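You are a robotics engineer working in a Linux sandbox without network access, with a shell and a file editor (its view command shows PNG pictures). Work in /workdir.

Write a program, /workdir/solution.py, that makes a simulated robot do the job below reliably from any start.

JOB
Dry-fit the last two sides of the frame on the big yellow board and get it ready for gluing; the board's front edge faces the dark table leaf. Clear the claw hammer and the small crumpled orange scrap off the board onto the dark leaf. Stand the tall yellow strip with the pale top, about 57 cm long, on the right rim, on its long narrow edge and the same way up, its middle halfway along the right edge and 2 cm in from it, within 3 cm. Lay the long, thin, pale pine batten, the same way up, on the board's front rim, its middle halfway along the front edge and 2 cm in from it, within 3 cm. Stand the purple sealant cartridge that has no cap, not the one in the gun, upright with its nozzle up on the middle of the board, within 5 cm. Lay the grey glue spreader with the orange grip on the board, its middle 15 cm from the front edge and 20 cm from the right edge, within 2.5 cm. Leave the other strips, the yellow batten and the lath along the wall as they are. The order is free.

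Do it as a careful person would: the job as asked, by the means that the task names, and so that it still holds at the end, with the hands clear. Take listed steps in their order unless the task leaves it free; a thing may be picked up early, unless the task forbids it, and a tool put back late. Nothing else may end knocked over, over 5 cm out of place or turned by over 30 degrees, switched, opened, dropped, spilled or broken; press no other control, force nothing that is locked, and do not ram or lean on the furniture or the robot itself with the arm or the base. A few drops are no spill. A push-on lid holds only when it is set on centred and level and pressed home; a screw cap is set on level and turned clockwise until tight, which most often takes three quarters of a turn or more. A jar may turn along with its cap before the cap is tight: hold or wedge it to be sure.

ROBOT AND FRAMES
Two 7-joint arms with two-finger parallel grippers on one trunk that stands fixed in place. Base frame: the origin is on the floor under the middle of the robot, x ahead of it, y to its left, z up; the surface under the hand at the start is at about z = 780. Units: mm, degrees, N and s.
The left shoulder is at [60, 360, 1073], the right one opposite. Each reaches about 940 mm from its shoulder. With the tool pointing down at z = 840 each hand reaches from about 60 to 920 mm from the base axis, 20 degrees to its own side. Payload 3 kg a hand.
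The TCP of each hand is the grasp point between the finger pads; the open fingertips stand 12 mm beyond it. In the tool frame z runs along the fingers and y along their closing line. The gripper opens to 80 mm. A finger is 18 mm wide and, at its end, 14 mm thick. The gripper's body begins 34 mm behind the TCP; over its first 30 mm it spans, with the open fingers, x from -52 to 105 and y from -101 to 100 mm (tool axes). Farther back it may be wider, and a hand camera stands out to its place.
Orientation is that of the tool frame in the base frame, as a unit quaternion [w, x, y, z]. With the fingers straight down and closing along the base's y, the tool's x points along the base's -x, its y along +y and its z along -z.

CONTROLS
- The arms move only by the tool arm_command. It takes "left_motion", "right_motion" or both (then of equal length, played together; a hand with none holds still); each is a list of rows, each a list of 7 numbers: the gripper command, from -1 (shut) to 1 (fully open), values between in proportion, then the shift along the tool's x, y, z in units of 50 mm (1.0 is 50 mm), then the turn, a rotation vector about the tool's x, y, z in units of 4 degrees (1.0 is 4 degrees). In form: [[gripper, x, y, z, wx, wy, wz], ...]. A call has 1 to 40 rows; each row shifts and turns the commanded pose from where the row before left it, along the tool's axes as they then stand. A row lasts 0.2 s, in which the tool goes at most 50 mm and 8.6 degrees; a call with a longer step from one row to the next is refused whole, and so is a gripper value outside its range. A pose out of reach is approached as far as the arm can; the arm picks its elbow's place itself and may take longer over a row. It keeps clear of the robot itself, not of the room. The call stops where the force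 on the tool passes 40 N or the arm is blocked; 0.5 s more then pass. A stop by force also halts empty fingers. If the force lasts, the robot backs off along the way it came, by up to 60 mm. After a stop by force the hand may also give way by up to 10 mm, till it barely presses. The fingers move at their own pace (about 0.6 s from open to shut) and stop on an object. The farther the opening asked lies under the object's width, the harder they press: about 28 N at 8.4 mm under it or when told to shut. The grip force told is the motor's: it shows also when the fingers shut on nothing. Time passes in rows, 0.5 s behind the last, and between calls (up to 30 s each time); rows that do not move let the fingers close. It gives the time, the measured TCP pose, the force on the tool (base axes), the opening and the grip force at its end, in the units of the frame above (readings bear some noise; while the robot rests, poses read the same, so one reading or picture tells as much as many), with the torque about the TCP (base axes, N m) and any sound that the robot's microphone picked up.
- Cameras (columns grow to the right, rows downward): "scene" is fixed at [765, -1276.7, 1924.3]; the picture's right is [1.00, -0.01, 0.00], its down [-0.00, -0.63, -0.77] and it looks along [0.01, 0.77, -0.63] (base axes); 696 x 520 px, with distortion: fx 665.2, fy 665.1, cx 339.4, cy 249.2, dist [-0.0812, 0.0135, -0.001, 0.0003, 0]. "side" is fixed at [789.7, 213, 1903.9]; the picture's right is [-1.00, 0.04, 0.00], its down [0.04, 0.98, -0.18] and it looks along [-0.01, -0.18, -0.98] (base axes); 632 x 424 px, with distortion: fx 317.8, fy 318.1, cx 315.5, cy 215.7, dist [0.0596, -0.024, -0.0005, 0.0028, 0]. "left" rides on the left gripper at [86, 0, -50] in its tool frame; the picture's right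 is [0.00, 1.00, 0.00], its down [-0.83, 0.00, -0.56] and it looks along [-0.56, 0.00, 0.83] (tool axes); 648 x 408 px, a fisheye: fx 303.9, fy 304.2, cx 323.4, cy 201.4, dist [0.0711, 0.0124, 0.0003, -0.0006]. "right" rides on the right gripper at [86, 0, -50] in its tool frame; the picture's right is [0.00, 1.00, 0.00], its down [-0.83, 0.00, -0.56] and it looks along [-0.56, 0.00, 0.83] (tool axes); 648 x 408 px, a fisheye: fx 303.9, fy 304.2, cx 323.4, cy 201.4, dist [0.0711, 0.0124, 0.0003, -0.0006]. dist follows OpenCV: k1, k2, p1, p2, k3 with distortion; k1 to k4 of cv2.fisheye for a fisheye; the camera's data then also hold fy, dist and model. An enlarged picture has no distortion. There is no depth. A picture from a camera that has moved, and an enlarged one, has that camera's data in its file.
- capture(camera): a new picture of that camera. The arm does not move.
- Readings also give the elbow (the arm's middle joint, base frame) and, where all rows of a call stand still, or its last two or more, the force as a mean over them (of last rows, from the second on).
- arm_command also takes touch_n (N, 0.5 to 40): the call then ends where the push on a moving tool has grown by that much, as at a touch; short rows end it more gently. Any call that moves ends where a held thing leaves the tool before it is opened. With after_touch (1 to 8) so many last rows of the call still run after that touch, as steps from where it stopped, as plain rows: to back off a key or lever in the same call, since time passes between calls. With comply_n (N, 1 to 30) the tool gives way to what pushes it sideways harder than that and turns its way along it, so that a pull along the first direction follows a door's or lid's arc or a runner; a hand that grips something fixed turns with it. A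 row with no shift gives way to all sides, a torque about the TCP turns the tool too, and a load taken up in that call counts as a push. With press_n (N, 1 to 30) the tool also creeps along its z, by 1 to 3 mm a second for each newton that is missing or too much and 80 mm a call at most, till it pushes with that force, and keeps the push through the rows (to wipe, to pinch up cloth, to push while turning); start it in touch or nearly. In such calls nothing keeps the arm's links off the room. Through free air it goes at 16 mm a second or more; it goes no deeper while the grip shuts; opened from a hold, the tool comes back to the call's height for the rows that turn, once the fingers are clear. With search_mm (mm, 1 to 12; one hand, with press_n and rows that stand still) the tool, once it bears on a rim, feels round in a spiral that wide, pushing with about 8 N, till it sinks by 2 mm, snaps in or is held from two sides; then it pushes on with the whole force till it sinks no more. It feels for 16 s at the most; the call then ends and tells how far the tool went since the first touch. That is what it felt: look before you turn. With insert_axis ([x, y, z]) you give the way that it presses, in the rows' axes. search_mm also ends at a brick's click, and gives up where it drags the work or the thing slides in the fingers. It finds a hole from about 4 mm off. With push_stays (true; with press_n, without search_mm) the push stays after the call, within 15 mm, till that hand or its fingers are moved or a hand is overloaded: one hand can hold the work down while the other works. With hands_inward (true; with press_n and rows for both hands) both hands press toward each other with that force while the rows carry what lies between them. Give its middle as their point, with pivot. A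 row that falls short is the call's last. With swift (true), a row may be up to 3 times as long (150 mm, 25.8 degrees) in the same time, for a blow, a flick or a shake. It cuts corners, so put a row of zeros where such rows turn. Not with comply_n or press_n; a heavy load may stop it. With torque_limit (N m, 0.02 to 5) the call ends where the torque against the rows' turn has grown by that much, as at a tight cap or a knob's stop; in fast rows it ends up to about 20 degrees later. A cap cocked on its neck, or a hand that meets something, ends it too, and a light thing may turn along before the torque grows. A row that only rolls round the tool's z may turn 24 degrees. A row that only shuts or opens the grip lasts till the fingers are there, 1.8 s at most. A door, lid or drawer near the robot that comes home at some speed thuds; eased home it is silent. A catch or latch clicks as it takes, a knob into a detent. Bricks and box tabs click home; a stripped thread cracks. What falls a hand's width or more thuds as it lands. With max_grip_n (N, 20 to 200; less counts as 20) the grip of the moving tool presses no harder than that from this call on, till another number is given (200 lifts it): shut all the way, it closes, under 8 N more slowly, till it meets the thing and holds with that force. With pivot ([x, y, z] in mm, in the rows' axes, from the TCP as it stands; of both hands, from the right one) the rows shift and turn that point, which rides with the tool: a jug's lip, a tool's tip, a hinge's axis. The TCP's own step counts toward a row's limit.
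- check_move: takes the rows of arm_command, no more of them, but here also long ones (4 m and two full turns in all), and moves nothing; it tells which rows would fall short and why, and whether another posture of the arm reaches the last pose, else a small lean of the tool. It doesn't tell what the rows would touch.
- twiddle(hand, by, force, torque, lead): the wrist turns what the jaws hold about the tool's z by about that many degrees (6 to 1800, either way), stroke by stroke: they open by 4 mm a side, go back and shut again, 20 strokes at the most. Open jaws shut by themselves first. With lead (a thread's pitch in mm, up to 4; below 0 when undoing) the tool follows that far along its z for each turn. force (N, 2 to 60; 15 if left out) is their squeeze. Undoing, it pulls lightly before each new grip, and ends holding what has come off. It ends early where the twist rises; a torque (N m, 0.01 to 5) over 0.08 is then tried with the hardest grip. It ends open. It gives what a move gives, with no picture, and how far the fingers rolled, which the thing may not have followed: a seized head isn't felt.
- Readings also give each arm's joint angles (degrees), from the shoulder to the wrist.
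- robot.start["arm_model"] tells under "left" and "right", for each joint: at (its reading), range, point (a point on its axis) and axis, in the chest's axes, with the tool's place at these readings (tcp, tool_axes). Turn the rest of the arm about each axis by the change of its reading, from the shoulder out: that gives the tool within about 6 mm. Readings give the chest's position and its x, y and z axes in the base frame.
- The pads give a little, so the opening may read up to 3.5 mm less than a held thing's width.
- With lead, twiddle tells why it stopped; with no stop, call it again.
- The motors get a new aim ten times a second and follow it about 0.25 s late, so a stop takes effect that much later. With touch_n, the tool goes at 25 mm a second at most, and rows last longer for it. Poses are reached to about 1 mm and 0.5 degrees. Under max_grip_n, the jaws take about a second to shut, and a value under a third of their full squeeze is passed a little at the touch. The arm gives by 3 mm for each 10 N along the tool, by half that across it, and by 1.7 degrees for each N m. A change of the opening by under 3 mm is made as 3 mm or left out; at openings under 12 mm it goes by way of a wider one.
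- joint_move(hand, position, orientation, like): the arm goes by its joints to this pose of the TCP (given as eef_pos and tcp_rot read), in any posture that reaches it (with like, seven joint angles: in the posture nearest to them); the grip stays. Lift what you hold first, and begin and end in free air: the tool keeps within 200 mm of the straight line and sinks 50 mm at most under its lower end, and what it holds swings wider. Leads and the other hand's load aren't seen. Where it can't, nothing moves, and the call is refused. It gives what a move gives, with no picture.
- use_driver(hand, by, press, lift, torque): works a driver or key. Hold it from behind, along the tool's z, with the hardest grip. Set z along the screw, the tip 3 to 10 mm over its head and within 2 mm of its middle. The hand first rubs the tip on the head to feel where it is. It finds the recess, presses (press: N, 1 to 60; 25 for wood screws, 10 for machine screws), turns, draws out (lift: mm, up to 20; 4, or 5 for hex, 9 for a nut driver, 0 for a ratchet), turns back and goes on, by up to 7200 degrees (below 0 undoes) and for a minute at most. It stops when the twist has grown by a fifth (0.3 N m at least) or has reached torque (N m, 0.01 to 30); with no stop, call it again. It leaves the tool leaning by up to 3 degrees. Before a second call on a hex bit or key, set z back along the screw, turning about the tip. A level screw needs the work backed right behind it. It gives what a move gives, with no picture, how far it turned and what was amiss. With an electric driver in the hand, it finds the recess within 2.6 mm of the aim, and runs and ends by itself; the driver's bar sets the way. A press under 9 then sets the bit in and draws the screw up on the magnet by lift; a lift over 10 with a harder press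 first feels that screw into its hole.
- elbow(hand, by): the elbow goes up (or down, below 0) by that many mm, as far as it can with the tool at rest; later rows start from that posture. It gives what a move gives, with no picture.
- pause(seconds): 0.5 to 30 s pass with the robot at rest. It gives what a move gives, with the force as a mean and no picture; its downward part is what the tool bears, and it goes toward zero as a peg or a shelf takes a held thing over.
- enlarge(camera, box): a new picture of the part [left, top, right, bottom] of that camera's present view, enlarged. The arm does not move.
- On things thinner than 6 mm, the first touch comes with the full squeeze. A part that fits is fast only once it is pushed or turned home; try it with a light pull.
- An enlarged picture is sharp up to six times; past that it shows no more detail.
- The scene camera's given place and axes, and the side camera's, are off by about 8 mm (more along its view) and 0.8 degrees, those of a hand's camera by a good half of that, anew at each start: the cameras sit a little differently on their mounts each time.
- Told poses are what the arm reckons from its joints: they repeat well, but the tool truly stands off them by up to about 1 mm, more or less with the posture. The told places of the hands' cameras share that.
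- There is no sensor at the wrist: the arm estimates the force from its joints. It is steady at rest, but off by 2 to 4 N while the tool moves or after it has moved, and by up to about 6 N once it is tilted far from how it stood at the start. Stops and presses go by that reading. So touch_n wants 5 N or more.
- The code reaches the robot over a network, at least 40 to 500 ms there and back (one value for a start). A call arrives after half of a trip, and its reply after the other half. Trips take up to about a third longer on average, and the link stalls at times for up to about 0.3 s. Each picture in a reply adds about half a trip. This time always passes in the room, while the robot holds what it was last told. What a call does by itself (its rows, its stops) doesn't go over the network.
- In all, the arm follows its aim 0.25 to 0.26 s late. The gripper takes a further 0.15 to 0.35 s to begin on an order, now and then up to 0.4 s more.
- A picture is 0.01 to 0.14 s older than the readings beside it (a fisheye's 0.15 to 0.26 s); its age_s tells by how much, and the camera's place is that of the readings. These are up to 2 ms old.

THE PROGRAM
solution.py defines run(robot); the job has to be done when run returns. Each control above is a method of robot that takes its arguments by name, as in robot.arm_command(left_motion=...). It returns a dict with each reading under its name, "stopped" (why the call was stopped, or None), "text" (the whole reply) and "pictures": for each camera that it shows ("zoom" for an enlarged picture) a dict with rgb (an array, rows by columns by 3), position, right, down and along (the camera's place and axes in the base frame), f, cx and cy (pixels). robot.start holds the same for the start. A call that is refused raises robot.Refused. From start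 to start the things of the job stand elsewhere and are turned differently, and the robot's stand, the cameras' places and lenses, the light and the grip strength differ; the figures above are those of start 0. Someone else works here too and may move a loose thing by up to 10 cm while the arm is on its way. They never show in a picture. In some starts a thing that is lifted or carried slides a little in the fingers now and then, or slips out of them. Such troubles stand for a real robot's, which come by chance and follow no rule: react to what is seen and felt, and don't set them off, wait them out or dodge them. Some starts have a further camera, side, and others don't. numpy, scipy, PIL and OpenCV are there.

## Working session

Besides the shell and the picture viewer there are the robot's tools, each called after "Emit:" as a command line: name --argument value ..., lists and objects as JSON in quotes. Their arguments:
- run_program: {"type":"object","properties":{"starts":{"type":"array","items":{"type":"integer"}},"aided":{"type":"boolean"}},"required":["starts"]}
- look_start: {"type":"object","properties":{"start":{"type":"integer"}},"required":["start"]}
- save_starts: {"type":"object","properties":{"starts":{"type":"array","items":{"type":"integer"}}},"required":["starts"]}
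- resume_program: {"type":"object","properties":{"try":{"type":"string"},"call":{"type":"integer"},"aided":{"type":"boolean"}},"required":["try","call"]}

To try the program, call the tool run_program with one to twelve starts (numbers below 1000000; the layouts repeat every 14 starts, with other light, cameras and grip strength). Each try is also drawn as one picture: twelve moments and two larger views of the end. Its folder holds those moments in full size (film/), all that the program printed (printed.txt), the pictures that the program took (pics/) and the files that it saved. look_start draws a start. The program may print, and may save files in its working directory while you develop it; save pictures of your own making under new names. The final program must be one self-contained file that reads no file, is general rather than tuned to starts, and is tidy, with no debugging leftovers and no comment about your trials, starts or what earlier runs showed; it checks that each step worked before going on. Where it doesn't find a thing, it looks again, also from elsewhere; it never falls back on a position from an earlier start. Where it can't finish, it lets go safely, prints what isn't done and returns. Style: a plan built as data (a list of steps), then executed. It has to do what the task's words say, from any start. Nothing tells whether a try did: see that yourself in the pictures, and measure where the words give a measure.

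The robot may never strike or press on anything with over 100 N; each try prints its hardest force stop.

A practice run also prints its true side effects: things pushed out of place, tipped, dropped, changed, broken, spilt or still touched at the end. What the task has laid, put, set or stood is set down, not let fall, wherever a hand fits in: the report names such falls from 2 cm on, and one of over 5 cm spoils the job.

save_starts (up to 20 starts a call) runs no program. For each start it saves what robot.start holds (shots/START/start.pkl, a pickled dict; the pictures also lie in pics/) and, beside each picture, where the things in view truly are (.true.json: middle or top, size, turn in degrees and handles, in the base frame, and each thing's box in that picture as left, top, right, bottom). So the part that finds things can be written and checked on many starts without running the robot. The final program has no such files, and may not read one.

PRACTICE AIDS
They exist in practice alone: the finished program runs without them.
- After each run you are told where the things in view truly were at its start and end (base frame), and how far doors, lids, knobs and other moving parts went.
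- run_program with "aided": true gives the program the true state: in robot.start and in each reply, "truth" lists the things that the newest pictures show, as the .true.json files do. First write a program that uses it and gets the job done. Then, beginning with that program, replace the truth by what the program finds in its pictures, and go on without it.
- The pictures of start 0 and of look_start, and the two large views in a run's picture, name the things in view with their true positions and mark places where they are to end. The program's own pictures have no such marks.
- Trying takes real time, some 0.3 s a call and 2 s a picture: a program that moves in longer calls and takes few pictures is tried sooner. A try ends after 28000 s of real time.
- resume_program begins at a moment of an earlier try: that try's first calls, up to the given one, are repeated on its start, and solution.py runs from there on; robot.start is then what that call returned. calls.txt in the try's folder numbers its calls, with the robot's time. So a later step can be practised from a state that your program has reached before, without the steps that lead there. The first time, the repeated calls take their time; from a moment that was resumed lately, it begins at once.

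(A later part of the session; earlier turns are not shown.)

```bash
cd /workdir && grep -v twist runs/034_start0/log.txt | sed -n '8,46p' | cut -c1-150; grep -v twist runs/034_start0/log.txt | grep -n -E "^[a-z]|!!" | tail -22 | cut -c1-70 | tr '\n' '|'
```

```text
clear the hammer onto the leaf 32.0
  find hammer [6] r 0.54 [-88, -98, -128.5] off [6, -1, 0.0]
  still hammer 7 0.40 [-3, -2, -2.5] 
  carry 0.9 right [675, -3, 799, 51, 0] 3 10 [381, 333, 795, 90, 0]
    picked dz -0.3 w 23.8 27.7
    t=75 right [403, 117, 818, 65, 0] w 23.8 0.0 [-0.3, 1.5, 0.8] stopped in row 24 (right hand): the force on the tool passed its limit at 40 N (the 
    t=75 SLID [17, -2, 23.3] tilt 1 z 794.0 w 0.0 25
    t=75 INJECT hammer 18 30 [403, 117, 818, 65, 0] 0.0 stopped in row 24 (right hand): the force on the tool passed its limit
!! Trying again to clear the hammer onto the leaf: the right hand did not arrive (stopped in row 24 (right hand): the force on the tool passed its lim
  find strip [8] l 0.37 [30, 46, 175.9] off [-2, 4, -0.1]
  find batten [9] l 0.57 [38, -215, 22.6] off [3, -1, 0.0]
  find cartridge [10] r 0.41 [35, -435, 175.8] off [-1, 2, 0.0]
  find spreader [11] r 0.56 [-357, -382, -95.0] off [1, -1, 0.0]
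  find scrap [12] l 0.50 [69, 1, 27.0] off [-2, 0, -3.9]
  find hammer [13] l 0.38 [-392, 24, -114.1] off [15, -4, 1.2]
take the cartridge away from the right rim 135.0
  find cartridge [14] r 0.41 [34, -435, 176.0] off [1, 0, 0.2]
  still cartridge 15 0.36 [-6, 0, 0.0] 
  carry 0 right [771, -269, 807, -4, 0] 2 3 [686, -262, 807, -4, 0]
    picked dz -0.1 w 45.2 28.2
    t=159 SLID [-4, 0, 2.6] tilt 90 z 804.0 w 45.2 5
    put dz 2.2 w 45.2 True
  find cartridge [16] r 0.44 [-49, -428, 175.2] off [-1, -1, -0.8]
set the strip aside, so that it and the batten need not cross 169.5
  find strip [17] l 0.35 [30, 47, 175.3] off [0, -1, -0.6]
  still strip 18 0.25 [-38, 0, 0.0] MOVED
  find strip [19] l 0.35 [31, 46, 175.3] off [-1, 1, 0.0]
  still strip 20 0.27 [-36, -1, 0.0] MOVED
  carry 3.2 left [825, 208, 812, -5, 0] 2 10 [828, 413, 812, -30, 0]
    picked dz -0.2 w 12.9 27.6
    t=214 SLID [0, 0, 7.6] tilt 1 z 811.0 w 12.9 8
    t=214 INJECT strip 2 12 [826, 290, 821, -15, 0] 12.9 
    put dz 2.4 w 12.9 True
  find strip [21] l 0.42 [26, 241, 149.9] off [5, -1, -0.1]
clear the scrap onto the leaf 226.9
  find scrap [22] l 0.58 [70, 2, -155.0] off [1, 1, -1.9]
  find scrap [23] l 0.60 [71, 2, 18.9] off [-1, 1, -6.1]
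  carry 5.1 left [894, 162, 800, -155, -40] 2 10 [723, -20, 800, -150, -40]
    picked dz 0.7 w 1.7 8.5
96:!! Trying again to lay the spreader on the board: the spreader slip|109:!! Trying again to lay the spreader on the board: the right hand d|122:clear the scrap onto the leaf 760.5|124:clear the hammer onto the leaf 768.3|132:!! Trying again to clear the hammer onto the leaf: the hammer slip|139:lay the batten on the front rim 841.8|141:stand the strip on the right rim 845.4|143:lay the spreader on the board 854.8|145:stand the cartridge on the middle of the board 859.2|159:clear the scrap onto the leaf 949.5|161:clear the hammer onto the leaf 955.7|163:lay the batten on the front rim 959.1|165:stand the strip on the right rim 973.2|167:lay the spreader on the board 986.7|169:!! Done: clear the hammer onto the leaf.|170:!! NOT DONE: take the cartridge away from the right rim.|171:!! Done: set the strip aside, so that it and the batten need not c|172:!! Done: clear the scrap onto the leaf.|173:!! Done: lay the batten on the front rim.|174:!! Done: stand the strip on the right rim.|175:!! Done: lay the spreader on the board.|176:!! Done: stand the cartridge on the middle of the board.|
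```

```bash
cd /workdir && grep -v twist runs/034_start0/log.txt | sed -n '46,58p;122,158p' | cut -c1-125; grep -n SHIFTED runs/034_start0/log.txt | cut -c1-100 | head; grep -c "MOVED" runs/034_start*/log.txt runs/029_start*/log.txt | tr '\n' ' '
```

```text
    picked dz 0.7 w 1.7 8.5
    t=280 left [772, 32, 809, -152, -40] w 1.7 0.0 [-0.5, 0.5, -0.4]  []
    t=280 SLID [32, -18, 38.6] tilt None z 790.0 w 0.0 13
    t=280 INJECT scrap 6 14 [772, 32, 809, -152, -40] 0.0 
!! Trying again to clear the scrap onto the leaf: the left hand did not arrive (the held thing left the tool).
  find strip [24] l 0.41 [27, 240, 149.9] off [-1, 1, 0.0]
  find batten [25] l 0.58 [38, -215, 22.6] off [0, 0, 0.0]
  find hammer [26] l 0.41 [-394, 30, -117.8] off [-5, -5, -3.7]
  find cartridge [27] r 0.46 [-49, -429, 175.2] off [0, 1, 0.0]
  find spreader [28] r 0.56 [-359, -382, -95.0] off [0, -2, 0.0]
  find scrap [29] r 0.56 [-21, -87, 35.0] off [-46, -21, 6.7]
  find scrap [30] r 0.58 [-21, -88, -142.9] off [-1, 0, 2.1]
  find scrap [31] l 0.62 [-17, -87, 39.9] off [-4, 2, 2.8]
clear the scrap onto the leaf 760.5
  find scrap [62] l 0.31 [-441, 528, -7.2] off [0, 1, -1.8]
clear the hammer onto the leaf 768.3
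  find hammer [63] l 0.42 [-394, 30, -117.9] off [-1, 0, 0.6]
  still hammer 64 0.28 [2, -2, 3.0] 
  carry 0.6 right [391, 112, 795, 62, 0] 2 14 [381, 333, 795, 90, 0]
    picked dz 0.6 w 23.8 28.7
    t=793 SLID [2, 1, 13.3] tilt 1 z 794.0 w 22.8 2
    t=796 right [382, 335, 818, 90, 0] w 22.8 0.0 [0.3, -0.9, 4.5]  []
    t=796 SLID [1, 0, 9.6] tilt 1 z 794.0 w 0.0 13
!! Trying again to clear the hammer onto the leaf: the hammer slipped.
  find strip [65] r 0.45 [-7, -376, 0.0] off [-1, 0, 0.0]
  find batten [66] l 0.63 [-238, 3, 90.2] off [0, 0, 0.0]
  find cartridge [67] r 0.54 [-445, -558, -89.0] off [0, 0, 0.0]
  find spreader [68] r 0.36 [-111, -199, -90.0] off [0, -1, 0.0]
  find scrap [69] l 0.30 [-440, 528, 173.3] off [1, 0, 0.5]
  find hammer [70] l 0.30 [-448, 256, -93.2] off [5, -7, -3.0]
lay the batten on the front rim 841.8
  find batten [71] l 0.63 [-238, 3, 90.2] off [0, 0, 0.0]
stand the strip on the right rim 845.4
  find strip [72] r 0.44 [-8, -376, 0.0] off [-1, 0, 0.0]
lay the spreader on the board 854.8
  find spreader [73] r 0.52 [-108, -199, -90.0] off [0, 3, 0.0]
stand the cartridge on the middle of the board 859.2
  find cartridge [74] r 0.54 [-445, -558, -89.0] off [0, 0, 0.0]
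  still cartridge 75 0.42 [-24, 4, 2.5] 
  carry 1.5 right [383, -426, 807, 91, 8] 3 14 [380, 71, 807, 90, 8]
    picked dz 0.1 w 45.2 28.2
    t=887 SLID [1, 0, 3.7] tilt 95 z 813.0 w 45.2 30
    put dz 1.6 w 45.2 True
  find cartridge [76] l 0.55 [-443, -60, -90.0] off [0, 0, 0.0]
  still cartridge 77 0.49 [8, 0, 0.0] 
  carry 0.8 left [380, 71, 807, -90, 0] 8 40 [822, 163, 924, -60, 90]
    picked dz -0.3 w 45.2 27.5
    t=934 SLID [1, 0, 2.6] tilt 58 z 919.0 w 45.2 30
    put dz -3.2 w 45.2 True
  standing 78 True
runs/034_start0/log.txt:2 runs/034_start10/log.txt:2 runs/034_start3/log.txt:6 runs/034_start6/log.txt:2 runs/029_start10/log.txt:2 runs/029_start11/log.txt:0 runs/029_start12/log.txt:2 runs/029_start3/log.txt:4 runs/029_start5/log.txt:0 runs/029_start7/log.txt:3 
```

```bash
cd /workdir; ls dev; wc -l dev/p*.py; cat dev/mk.sh; cat dev/p4_plan.py
```

```text
base.py
cam.py
case1.py
cv.py
data.py
e1.py
e2.py
e3.py
e4.py
fake.py
fk.sh
log.txt
mc.py
mc2.py
mk.sh
mk_aided.sh
neg.py
old
p1_head.py
p2_arms.py
p3_aided.py
p3_eyes.py
p4_plan.py
p5_job.py
p6_debug.py
p7_inject.py
p8_resume.py
pv.py
reg.py
scr.py
scr2.py
sheet.py
show.sh
sum.sh
t1.py
t2.py
t3.py
t4.py
t5.py
t6.py
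t7.py
t8.py
t9.py
truth.py
vis.py
  248 dev/p1_head.py
  196 dev/p2_arms.py
   46 dev/p3_aided.py
  302 dev/p3_eyes.py
  315 dev/p4_plan.py
  224 dev/p5_job.py
  102 dev/p6_debug.py
   18 dev/p7_inject.py
    6 dev/p8_resume.py
    6 dev/pv.py
 1463 total
cd /workdir; cat dev/p1_head.py dev/p2_arms.py dev/p3_eyes.py dev/p4_plan.py dev/p5_job.py > solution.py
[ "$1" = debug ] && cat dev/p6_debug.py >> solution.py
python -m pyflakes solution.py 2>/dev/null | head; python -c "import ast;ast.parse(open('/workdir/solution.py').read())"; wc -l solution.py


# ---------------------------------------------------------------- choosing a carry

LOW, OVER, HIGH = (10,), (36, 54), (75, 125)     # lifts above the board; a low carry goes around all things
ROOM = 15.0                                      # between a carried thing and the others
FREE_ROOM = [   # back, right and left bounds in the board's frame of what is free of clutter
    (-FRONT, RIGHT + 5, -RIGHT - 5), (100, RIGHT - 45, 0), (FRONT - 25, RIGHT - 190, np.inf)]


class Grip(NamedTuple):
    point: tuple       # in the thing's frame
    turn: float        # of the hand against the thing
    tilt: float
    opening: float     # of the fingers before they close

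    def place(self, pose):
        """Where a thing is that a hand at this pose holds so."""
        return Place(pose.x, pose.y, pose.yaw - self.turn).at(*-self.point)


class Carry(NamedTuple):
    cost: float
    hand: str
    grip: Grip
    pick: Pose
    put: Pose
    target: Place
    route: tuple = ()  # from the lifted thing to above its target
    away: tuple = ()   # of the open hand afterwards

    @property
    def upright(self):
        return self.put.tilt > 60

    def aimed(self, place, planned):
        """The same carry, begun on a thing that lies a little off the place it was planned for."""
        place = place._replace(yaw=planned.yaw + wrap(place.yaw - planned.yaw, 180))
        shift = place.to_base(self.grip.point) - planned.to_base(self.grip.point)
        pick, lifted = (pose.shifted(*shift) for pose in (self.pick, self.route[0]))
        return self._replace(pick=pick, route=[lifted, *self.route[1:]])


class Bench:
    """What is known of the board, the leaf and the things, and the carries that this allows."""

    def __init__(self, arms, board, leaf_edge):
        self.arms, self.board, self.leaf_edge = arms, board, leaf_edge
        self.places = {}
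        self.refused = []       # hands and poses that the robot has found out of reach
        self.blocked = []       # poses on the way to which the fingers have met something
        self.fitted_side = np.array([(*board.to_base((u, v)), radius, TABLE_Z + 60)
                                     for u, v, radius in bar((FRONT + 10, 12 - RIGHT), (-FRONT, 12 - RIGHT), 12)])

    def note_standing(self, place):
        """Notes where the cartridge may stand upright; None if it is known to lie."""
        self.places.pop(STANDING, None)
        if place:
            self.places[STANDING] = place
        self.arms.tall = self.columns([STANDING] if place else [])

    def support(self, xy):
        u, v = self.board.to_own(xy)
        return BOARD_Z if abs(u) < -FRONT and abs(v) < -RIGHT else TABLE_Z

    def on_leaf(self, thing, place, margin):
        columns = thing.columns(place, 0)
        u = self.board.to_own(columns[:, :2])[:, 0] - (self.leaf_edge - LEAF_WIDTH / 2)
        return (np.abs(u) + columns[:, 2]).max() < LEAF_WIDTH / 2 - margin

    def meets(self, thing, place, goal):
        if isinstance(goal, OnLeaf):
            return self.on_leaf(thing, place, 0)
        if isinstance(goal, Upright):
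            return False
        aligned = goal.turn is None or abs(wrap(place.yaw - self.board.yaw - goal.turn, 180)) < 2.5
        return aligned and np.linalg.norm(place.xy - self.board.to_base(goal[:2])) < goal.within

    def may_hold(self, thing, xy):
        """Whether the thing's middle can be at these points: over the board, the leaf or the bench
        between them, and for the tools also close beside the board's right edge."""
        u, v = np.moveaxis(self.board.to_own(xy), -1, 0)
        aside = {CARTRIDGE: 230, SPREADER: 300, SCRAP: 10}.get(thing, 100)
        on_leaf = (u < self.leaf_edge) & (u > self.leaf_edge - LEAF_WIDTH)
        return on_leaf | ((u >= self.leaf_edge) & (u < -FRONT) & (v > RIGHT - aside) & (v < -RIGHT - 30))

    def columns(self, things):
        places = [(thing, self.places[thing]) for thing in things]
        return np.vstack([np.zeros((0, 4))]
                         + [thing.columns(place, self.support(place.xy) + thing.height) for thing, place in places])

    def obstacles(self, but):
        return np.vstack([self.fitted_side, self.columns([thing for thing in self.places if thing is not but])])

    def beyond(self, columns):
        """How far columns reach out of the free room."""
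        (u, v), radius = self.board.to_own(columns[:, :2]).T, columns[:, 2]
        beside = radius + np.min([np.max([u - back, right - v, v - left], 0) for back, right, left in FREE_ROOM], 0)
        beside = np.where(columns[:, 3] > TABLE_Z + 115, 0, beside)
        return max(beside.max(), (u + radius + FRONT).max(), (190 - columns[:, 0]).max(), 0)

    def lowest(self, xy, tilt):
        """The height of a TCP whose fingertips are just clear of the board or the table."""
        cosine, sine = heading(abs(tilt))
        return self.support(xy) + 12 * cosine + 8 * sine + 1.5

    def hand_at(self, thing, place, grip):
        z = max(self.support(place.xy) + thing.grip_z, self.lowest(place.xy, grip.tilt))
        return Pose(*place.to_base(grip.point), z, place.yaw + grip.turn, grip.tilt)

    def windings(self, hand, pose, slack):
        """The pose in each winding that the arm can take; none near a pose that was refused."""
        misses = [np.linalg.norm(pose.xyz - bad.xyz) + abs(wrap(pose.yaw - bad.yaw)) + 3 * abs(pose.tilt - bad.tilt)
                  for other, bad in self.refused if other == hand]
        return self.arms.windings(hand, pose, slack) if min(misses, default=np.inf) > 20 else []

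    def free(self, thing, spots):
        others = self.obstacles(thing)
        return [(place, cost) for place, cost in spots if gap(thing.columns(place, TABLE_Z), others) > 35]

    def in_the_way(self, thing, goal):
        """The other things that lie where this one is to go."""
        if isinstance(goal, OnLeaf):
            return []
        room = thing.columns(self.board.at(goal.u, goal.v, getattr(goal, "turn", 0) or 0), TABLE_Z)
        if isinstance(goal, Upright):
            room = np.array([[*self.board.to_base(goal[:2]), CARTRIDGE_RADIUS, TABLE_Z]])
        return [other for other, place in self.places.items()
                if other is not thing and gap(room, other.columns(place, BOARD_Z + 50)) < ROOM + 5]

    def leaf_spots(self, thing, goal):
        middle = self.board.to_own((self.board.x, goal.y))[1]
        spots = [(self.board.at(self.leaf_edge - LEAF_WIDTH / 2 + du, middle + dv, turn), abs(du) / 25 + abs(dv) / 30)
                 for du in (0, -25, 25, -50, 50) for dv in (0, -60, 60, -130, 130, 220) for turn in goal.turns]
        return self.free(thing, [(place, cost) for place, cost in spots if self.on_leaf(thing, place, 25)])

    def relay_spots(self, thing):
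        """Free places between the two arms, each with how much worse it is than the best."""
        middle = self.board.to_own((self.board.x, 0))[1]
        spots = [(self.board.at(u, middle + dv, turn + flip), abs(u + 100) / 40 + abs(dv) / 40)
                 for u in (-20, -60, -100, -140) for dv in range(-60, 181, 40)
                 for turn in range(-15, 91, 15) for flip in range(0, thing.period, 180)]
        inside = [(place, cost) for place, cost in spots if not self.beyond(thing.columns(place, TABLE_Z))]
        return self.free(thing, inside) + self.leaf_spots(thing, OnLeaf(100, (90, 270)))

    def targets(self, thing, goal, hand):
        """Places that would meet the goal, each with how much worse it is than the best."""
        if isinstance(goal, Place):
            return [(goal._replace(yaw=goal.yaw + turn), 0) for turn in range(0, 360, int(thing.period))]
        if isinstance(goal, OnLeaf):
            return self.leaf_spots(thing, goal)
        if isinstance(goal, OnBoard):
            turns = ANY_TURN if goal.turn is None else (goal.turn, goal.turn + 180)
            return [(self.board.at(goal.u, goal.v, turn), 0) for turn in turns]
        middle = self.board.to_base(goal[:2])
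        out = self.arms.outward(hand, middle)
        return [(Place(*(middle - back * heading(out)), out - SIDE[hand] * aside), abs(aside - 45) / 5)
                for aside in (45, 55, 35) for back in (140, 190) if SIDE[hand] * middle[1] > 0]

    def picks(self, thing, place):
        """The grips that a hand can take on the thing at that place: (cost, hand, grip, pose)."""
        others, picks = self.obstacles(thing), []
        low = others[others[:, 3] < BOARD_Z + 25]       # what it may have come to lie on
        for hand, (shift, cost), (skew, opening), flip, tilt in itertools.product(
                HANDS, thing.grip_shifts, thing.openings.items(), (0, 180), thing.tilts):
            grip = Grip(thing.grip_at + shift * heading(skew), skew + flip,
                        -tilt if thing is CARTRIDGE and flip else tilt, opening)
            level = self.hand_at(thing, place, grip)
            if any(np.linalg.norm(level.xyz[:2] - bad[:2]) < 12 and abs(wrap(level.yaw - bad.yaw, 180)) < 20
                   for bad in self.blocked):
                continue
            propped = max(low[gaps(np.array([[level.x, level.y, 8, 0]]), low) < 0, 3] - BOARD_Z, default=0)
            for pose in self.windings(hand, level.shifted(dz=propped), 0):
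                room = gap(self.arms.columns(hand, pose, opening), others)
                if room > -3:
                    awkward = (abs(tilt) + abs(skew)) / 8 + abs(pose.yaw - self.arms.aim[hand].yaw) / 200
                    picks.append((cost + awkward + propped + 2 * max(0, 8 - room) + self.strain(hand, pose),
                                  hand, grip, pose))
        return sorted(picks, key=lambda pick: pick[0])

    def strain(self, hand, pose):
        return max(0, 20 - self.arms.posture(hand, pose)[1]) * 0.4

    def options(self, thing, picks, goal, most):
        """The best pairs of a pick and a put, as carries without a route."""
        others, options = self.obstacles(thing), []
        targets = {hand: self.targets(thing, goal, hand) for hand in HANDS}
        pairs = [(cost + worse + abs(wrap(target.yaw + grip.turn - pick.yaw)) / 90, hand, grip, pick, target)
                 for cost, hand, grip, pick in picks for target, worse in targets[hand]
                 if not (isinstance(goal, Upright) and grip.turn)]
        for cost, hand, grip, pick, target in sorted(pairs, key=lambda pair: pair[0]):
            for put in self.windings(hand, self.hand_at(thing, target, grip), 5):
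                if isinstance(goal, Upright) or gap(self.arms.columns(hand, put, grip.opening), others) > 3:
                    swing = max(0, abs(put.yaw - pick.yaw) - 180) / 20
                    options.append(Carry(cost + swing + self.strain(hand, put), hand, grip, pick, put, target))
            if len(options) >= most:
                break
        return sorted(options, key=lambda option: option.cost)

    def choose(self, thing, goal):
        """The best carry to the goal or to a spot from which the goal is easier; None if there is none."""
        place = self.places[thing]
        u, v = self.board.to_own(place.xy)
        if thing is CARTRIDGE and v < RIGHT and u > -20:
            return self.drawing(place)
        picks = self.picks(thing, place)
        for lifts in ([LOW], [LOW, OVER, HIGH]) if thing is STRIP else ([LOW, OVER, HIGH],):
            carry = self.direct_or_relayed(thing, picks, goal, lifts)
            if carry:
                return carry
        return None

    def direct_or_relayed(self, thing, picks, goal, lifts):
        place = self.places[thing]
        direct = self.routed(thing, place, goal, self.options(thing, picks, goal, 40), lifts)
        if direct and direct.cost < max(8, picks[0][0] + 6):
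            return direct
        relays = []
        for spot, cost in sorted(self.relay_spots(thing), key=lambda spot: spot[1]):
            there = np.linalg.norm(spot.xy - place.xy) > 40 and self.options(thing, picks, spot, 8)
            onward = there and self.options(thing, self.picks(thing, spot), goal, 8)
            if onward:
                relays.append((cost + there[0].cost + onward[0].cost, spot, there, onward))
            if len(relays) >= 24:
                break
        for cost, spot, there, onward in sorted(relays, key=lambda relay: relay[0]):
            if direct and direct.cost < cost + 4:
                break
            carry = self.routed(thing, spot, goal, onward, lifts) and self.routed(thing, place, spot, there, lifts)
            if carry:
                return carry
        return direct

    def drawing(self, place):
        """Slides the cartridge by its front end out of the clutter beside the board."""
        target = place.at(85, 0)
        for hand, flip, tilt in itertools.product(HANDS[::-1], (180, 0), (0, 8, 15)):
            grip = Grip(np.array([86.0, 0.0]), flip, tilt, CARTRIDGE.openings[0])
            for pick in self.windings(hand, self.hand_at(CARTRIDGE, place, grip), 15):
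                put = pick.shifted(*(target.xy - place.xy))
                if self.windings(hand, put, 15):
                    route = [pick.shifted(dz=3), put.shifted(dz=3)]
                    return Carry(0, hand, grip, pick, put, target, route, [put.shifted(dz=70)])
        return None

    def routed(self, thing, place, goal, options, lifts):
        """The first of the options that has a clear route, a low one if there is any."""
        for heights, carry in itertools.product(lifts, options):
            route = self.route(thing, place, carry, heights)
            if route:
                carry = carry._replace(route=route, away=[carry.put.shifted(dz=70)])
                carry = self.raised(carry, goal) if isinstance(goal, Upright) else carry
                if carry:
                    return carry
        return None

    def route(self, thing, place, carry, lifts):
        """The lowest clear way between the two poses of the hand that holds the thing."""
        hand, grip, pick = carry.hand, carry.grip, carry.pick
        others, rest = self.obstacles(thing), self.support(place.xy)

        def load(pose):
            return thing.columns(grip.place(pose), TABLE_Z if lifts is LOW else pose.z - pick.z + rest)

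        def holder(pose):
            return self.arms.columns(hand, pose, 40)

        def keeps_room(body, poses):
            start, end = (gaps(body(pose), others) - 1 for pose in (poses[0], poses[-1]))
            room = np.minimum(start, np.clip(end, ROOM / 2, ROOM))
            return all((gaps(body(pose), others) >= room).all() for pose in poses)

        def clear(route):
            poses = [route[0], *subdivide(route, 20, 4)]
            reach = max(self.beyond(load(route[0])), self.beyond(load(route[-1]))) + 1
            return (keeps_room(load, poses) and all(self.beyond(load(pose)) <= reach for pose in poses)
                    and keeps_room(holder, poses) and all(self.arms.can_take(hand, pose, 0) for pose in poses[::-2]))

        inward = unit(self.board.xy - pick.xyz[:2]) * (6 if self.beyond(load(pick)) > 0 else 0)
        for lift in lifts:
            z = pick.z - rest + BOARD_Z + lift
            first, last = pick.shifted(*inward)._replace(z=z), carry.put._replace(z=z)
            for between in self.detours(first, last):
                if clear([first, *between, last]):
                    return [first, *between, last]
        return None

    def detours(self, first, last):
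        """Lists of poses to go by: none, or by a lane along the board's front or over the board."""
        yield []
        (_, v0), (_, v1) = self.board.to_own([first[:2], last[:2]])
        inside = np.clip(v0, -200, 200)
        for u in (FRONT - 90, FRONT - 150, FRONT - 30, FRONT + 120):
            for vs in ([v0], [v1], [inside], [v0, v1], [inside, v1]):
                for yaw in (first.yaw, last.yaw):
                    yield [Pose(*self.board.to_base((u, v)), first.z, turn, first.tilt)
                           for v, turn in zip(vs, (yaw, last.yaw))]

    def raised(self, carry, goal):
        """The carry, ended by swinging the cartridge upright with its base kept low over the board."""
        lying, below = carry.route[-1], carry.grip.point[0] - CARTRIDGE_BASE
        ahead = heading(lying.yaw)
        spot = self.board.to_base(goal[:2]) - (CARTRIDGE.grip_z - CARTRIDGE_RADIUS) * ahead
        base, swing = lying.shifted(dz=-CARTRIDGE.grip_z).xyz, []
        for angle in range(15, 91, 15):
            cosine, sine = heading(angle)
            x, y, z = base + ((*spot, BOARD_Z + 22) - base) * angle / 90
            swing.append(Pose(x, y, z + below * sine + CARTRIDGE.grip_z * cosine, lying.yaw, lying.tilt + angle))
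        put = swing[-1].shifted(dz=-22)
        away = [put.shifted(*(-60 * ahead), 12), put.shifted(*(-170 * ahead), 60)]
        others = self.obstacles(CARTRIDGE)
        if all(self.arms.can_take(carry.hand, pose) and gap(self.arms.columns(carry.hand, pose, 80), others) > 5
               for pose in [*swing, put, *away]):
            return carry._replace(route=carry.route + swing, put=put, away=away)
        return None
```

```bash
cd /workdir; cat dev/p5_job.py
```

```text
# ---------------------------------------------------------------- doing the job

OVERVIEWS = [   # hand, point of the board's frame, turn of the hand, height of the camera
    [("left", (-320, -200), 0, 360), ("left", (0, 80), 180, 470),
     ("right", (-320, -380), 0, 360), ("right", (0, -300), 180, 470)],
    [("right", (-400, -680), 0, 400), ("right", (-120, -380), 180, 400),
     ("left", (-120, -100), 180, 400), ("left", (-380, 380), 0, 400)],
]


class Job:
    """Carries out the steps, each as a loop of looking and carrying."""
    TRIES = 12

    def __init__(self, robot):
        self.arms = Arms(robot)
        self.eyes = Eyes(robot, self.arms)
        self.bench = None

    def view(self, hand, xy, yaws, height):
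        """Takes the hand's camera over a point, as near as it gets, and a picture from there."""
        arms = self.arms
        xy = np.array([xy[0], SIDE[hand] * max(SIDE[hand] * xy[1], -230)])
        out, now = heading(arms.outward(hand, xy)), arms.pose(hand).yaw
        for back, yaw in itertools.product((0, 40, 80, 130, 190, 260, -40, -80, -130), yaws):
            tilt = -30 + max(bearing((height, back * out @ heading(yaw))), -10)
            pose = Pose(*(xy - back * out), TABLE_Z + height, yaw, tilt)
            poses = arms.windings(hand, pose.shifted(*(-pose.rotation @ CAMERA_IN_TOOL)), 15)
            if poses and arms.passes(hand, poses[0]):
                with contextlib.suppress(Trouble):      # a picture from short of that pose serves too
                    arms.travel(hand, min(poses, key=lambda pose: abs(pose.yaw - now)))
                break
        return self.eyes.picture(hand)

    def overview(self, board, views):
        return [self.view(hand, board.to_base(point), [board.yaw + turn], height)
                for hand, point, turn, height in views]

    def survey(self):
        """Finds the board, the leaf and the things."""
        ahead = Place(750, 0, 0)
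        guess = rough_board(self.eyes.fixed_pictures(), ahead, 500) or ahead
        for _ in range(4):
            pictures = self.overview(guess, OVERVIEWS[0])
            board = rough_board(pictures, guess, 250)
            if board and np.linalg.norm(board.xy - guess.xy) < 60:
                break
            guess = board or rough_board(self.eyes.fixed_pictures(), ahead, 500) or ahead
        if not board:
            raise Trouble("the board was not found")
        self.bench = Bench(self.arms, *self.eyes.measure(pictures, board))
        for thing in THINGS:
            place = self.eyes.find(thing, pictures, self.bench)
            if place:
                self.bench.places[thing] = place
        for thing in THINGS:
            if thing not in self.bench.places:
                self.locate(thing)

    def look(self, thing, near):
        """The thing's place as either hand sees the whole of it from above; None if it is not around there."""
        for hand in self.arms.nearest_first(near.xy):
            yaws = [near.yaw + turn for turn in ((90, 270) if thing.extent > 100 else ANY_TURN)]
            yaws.sort(key=lambda yaw: abs(wrap(yaw - self.arms.pose(hand).yaw)))
            picture = self.view(hand, near.xy, yaws, 260 + thing.extent / 2.5)
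            place = self.eyes.find(thing, [picture], self.bench, near)
            if place:
                return place
        return None

    def locate(self, thing):
        """Finds the thing anew: around its last place, and else wherever an overview hints at it."""
        bench = self.bench
        near = bench.places.pop(thing, None)
        place = near and self.look(thing, near)
        for views in OVERVIEWS:
            if not place:
                near = self.eyes.find(thing, self.overview(bench.board, views), bench)
                place = near and self.look(thing, near)
        if place and np.linalg.norm(place.xy - near.xy) > 30:
            place = self.look(thing, place) or place
        if place:
            bench.places[thing] = place
            if thing is CARTRIDGE:
                bench.note_standing(None)
        return place

    def achieve(self, step):
        """Brings the step's thing to its goal; returns whether it was seen there."""
        thing, goal, bench = step.thing, step.goal, self.bench
        doubted = None
        bench.refused, bench.blocked = [], []
        for _ in range(self.TRIES):
            place = self.locate(thing)
            if not place or bench.meets(thing, place, goal):
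                return bool(place)
            if not all(self.achieve(Step("make room", other, OnLeaf(bench.places[other].y, ANY_TURN)))
                       for other in bench.in_the_way(thing, goal)):
                return False
            carry = self.plan(thing, goal)
            if not carry:
                return False
            try:
                close = self.eyes.still_at(thing, self.eyes.picture(carry.hand), bench, place)
                if not close and not (doubted and np.linalg.norm(doubted.xy - place.xy) < 10):
                    doubted = place
                    continue
                doubted = None
                self.carry_out(thing, carry.aimed(close, place) if close else carry)
                if carry.upright and self.eyes.standing(self.eyes.picture(carry.hand), carry.put.xyz[:2], goal.within):
                    del bench.places[thing]
                    return True
            except Trouble as trouble:
                print(f"Trying again to {step.text}: {trouble}.")
                self.let_go(carry.hand)
                for other in THINGS:        # any of them may have been touched
                    if other is not thing and other in bench.places:
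                        self.locate(other)
        return False

    def plan(self, thing, goal):
        """The best carry that the robot itself finds in reach; the hand is left above its pick."""
        arms, bench = self.arms, self.bench
        for _ in range(self.TRIES):
            carry = bench.choose(thing, goal)
            if not carry:
                break
            hand, doubtful = carry.hand, carry.pick
            with contextlib.suppress(Trouble):
                arms.travel(hand, arms.eased(hand, carry.pick.shifted(dz=100)))
                if arms.confirms(hand, [carry.pick, *carry.route, carry.put, *carry.away]):
                    return carry
                if arms.confirms(hand, [carry.pick, carry.route[0]]):
                    doubtful = bench.hand_at(thing, carry.target, carry.grip)
            bench.refused.append((hand, doubtful))
        return None

    def holds(self, hand, thing):
        return self.arms.reading[hand + "_grip_force"] > 2 and thing.held[0] < self.arms.width(hand) < thing.held[1]

    def carry_out(self, thing, carry):
        """Picks the thing up and sets it down at its target, or back where it was if the way is barred."""
        arms, hand = self.arms, carry.hand
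        self.pick_up(thing, carry)
        try:
            for poses, step in ((carry.route[:1], 8), (carry.route[1:], 20)):
                arms.go(hand, *poses, step=step, turn=4)
                if not self.holds(hand, thing):
                    raise Trouble(f"the {thing.name} slipped")
            bears = self.lower(hand, carry.put)
            if carry.upright and not bears:
                raise Trouble("the cartridge's base did not meet the board")
            if not carry.upright and arms.pose(hand).z > carry.put.z + 18:
                raise Trouble(f"something is in the way of setting the {thing.name} down")
        except Trouble:
            way = subdivide([carry.pick, *carry.route], 20, 4)
            if self.holds(hand, thing) and not arms.move(hand, *way[arms.nearest(hand, way)::-1], step=20, turn=4):
                self.lower(hand, carry.pick)
                self.release(hand)
            self.bench.places[thing] = carry.grip.place(arms.pose(hand))
            raise
        self.release(hand)
        self.bench.places[thing] = carry.target
        if carry.upright:
            self.bench.note_standing(Place(carry.put.x, carry.put.y, 0))
            arms.grip(hand, 80)
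        arms.go(hand, *carry.away, step=25)

    def pick_up(self, thing, carry):
        """Feels its way down around the thing and closes the fingers on it."""
        arms, hand, pick = self.arms, carry.hand, carry.pick
        arms.opening[hand] = carry.grip.opening
        arms.go(hand, pick._replace(z=BOARD_Z + STRIP.height + 25), step=15)
        arms.move(hand, pick, step=3.5, touch_n=8)
        if arms.pose(hand).z > pick.z + 5:
            self.bench.blocked.append(pick)
            raise Trouble("the fingers met something")
        arms.grip(hand, 0)
        if not self.holds(hand, thing):
            raise Trouble(f"the fingers missed the {thing.name}")

    def lower(self, hand, pose):
        """Lowers the load to the pose and beyond, as far as the fingertips allow; returns whether it bears."""
        arms = self.arms
        beyond = pose._replace(z=max(pose.z - 18, self.bench.lowest(pose[:2], pose.tilt) + 1))
        for _ in range(4):
            before = arms.pose(hand).z
            touched = arms.move(hand, beyond, step=2.5, touch_n=7)
            if not pose.z + 4 < arms.pose(hand).z < before - 2:
                break
        return bool(touched)

    def release(self, hand):
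        """Eases the fingers off a thing."""
        held = self.arms.width(hand)
        self.arms.grip(hand, held + 7)
        self.arms.grip(hand, held + 24)

    def let_go(self, hand):
        """Lowers whatever the hand still holds till it bears, opens the hand and lifts it clear."""
        arms = self.arms
        with contextlib.suppress(Trouble):
            if arms.opening[hand] == 0 and arms.width(hand) > 5:
                arms.move(hand, arms.pose(hand)._replace(z=TABLE_Z), step=2.5, touch_n=7)
            arms.grip(hand, max(arms.opening[hand], arms.width(hand) + 24))
            arms.move(hand, arms.pose(hand).shifted(dz=70), step=20)


def run(robot):
    job, done = Job(robot), {step.text: False for step in PLAN}
    try:
        job.survey()
        for step in PLAN:
            done[step.text] = False
            done[step.text] = job.achieve(step)
    except Trouble as trouble:
        print(f"Stopped: {trouble}.")
    for hand in HANDS:
        with contextlib.suppress(Trouble):
            job.arms.park(hand)
    for text, worked in done.items():
        print(f"{'Done' if worked else 'NOT DONE'}: {text}.")
```

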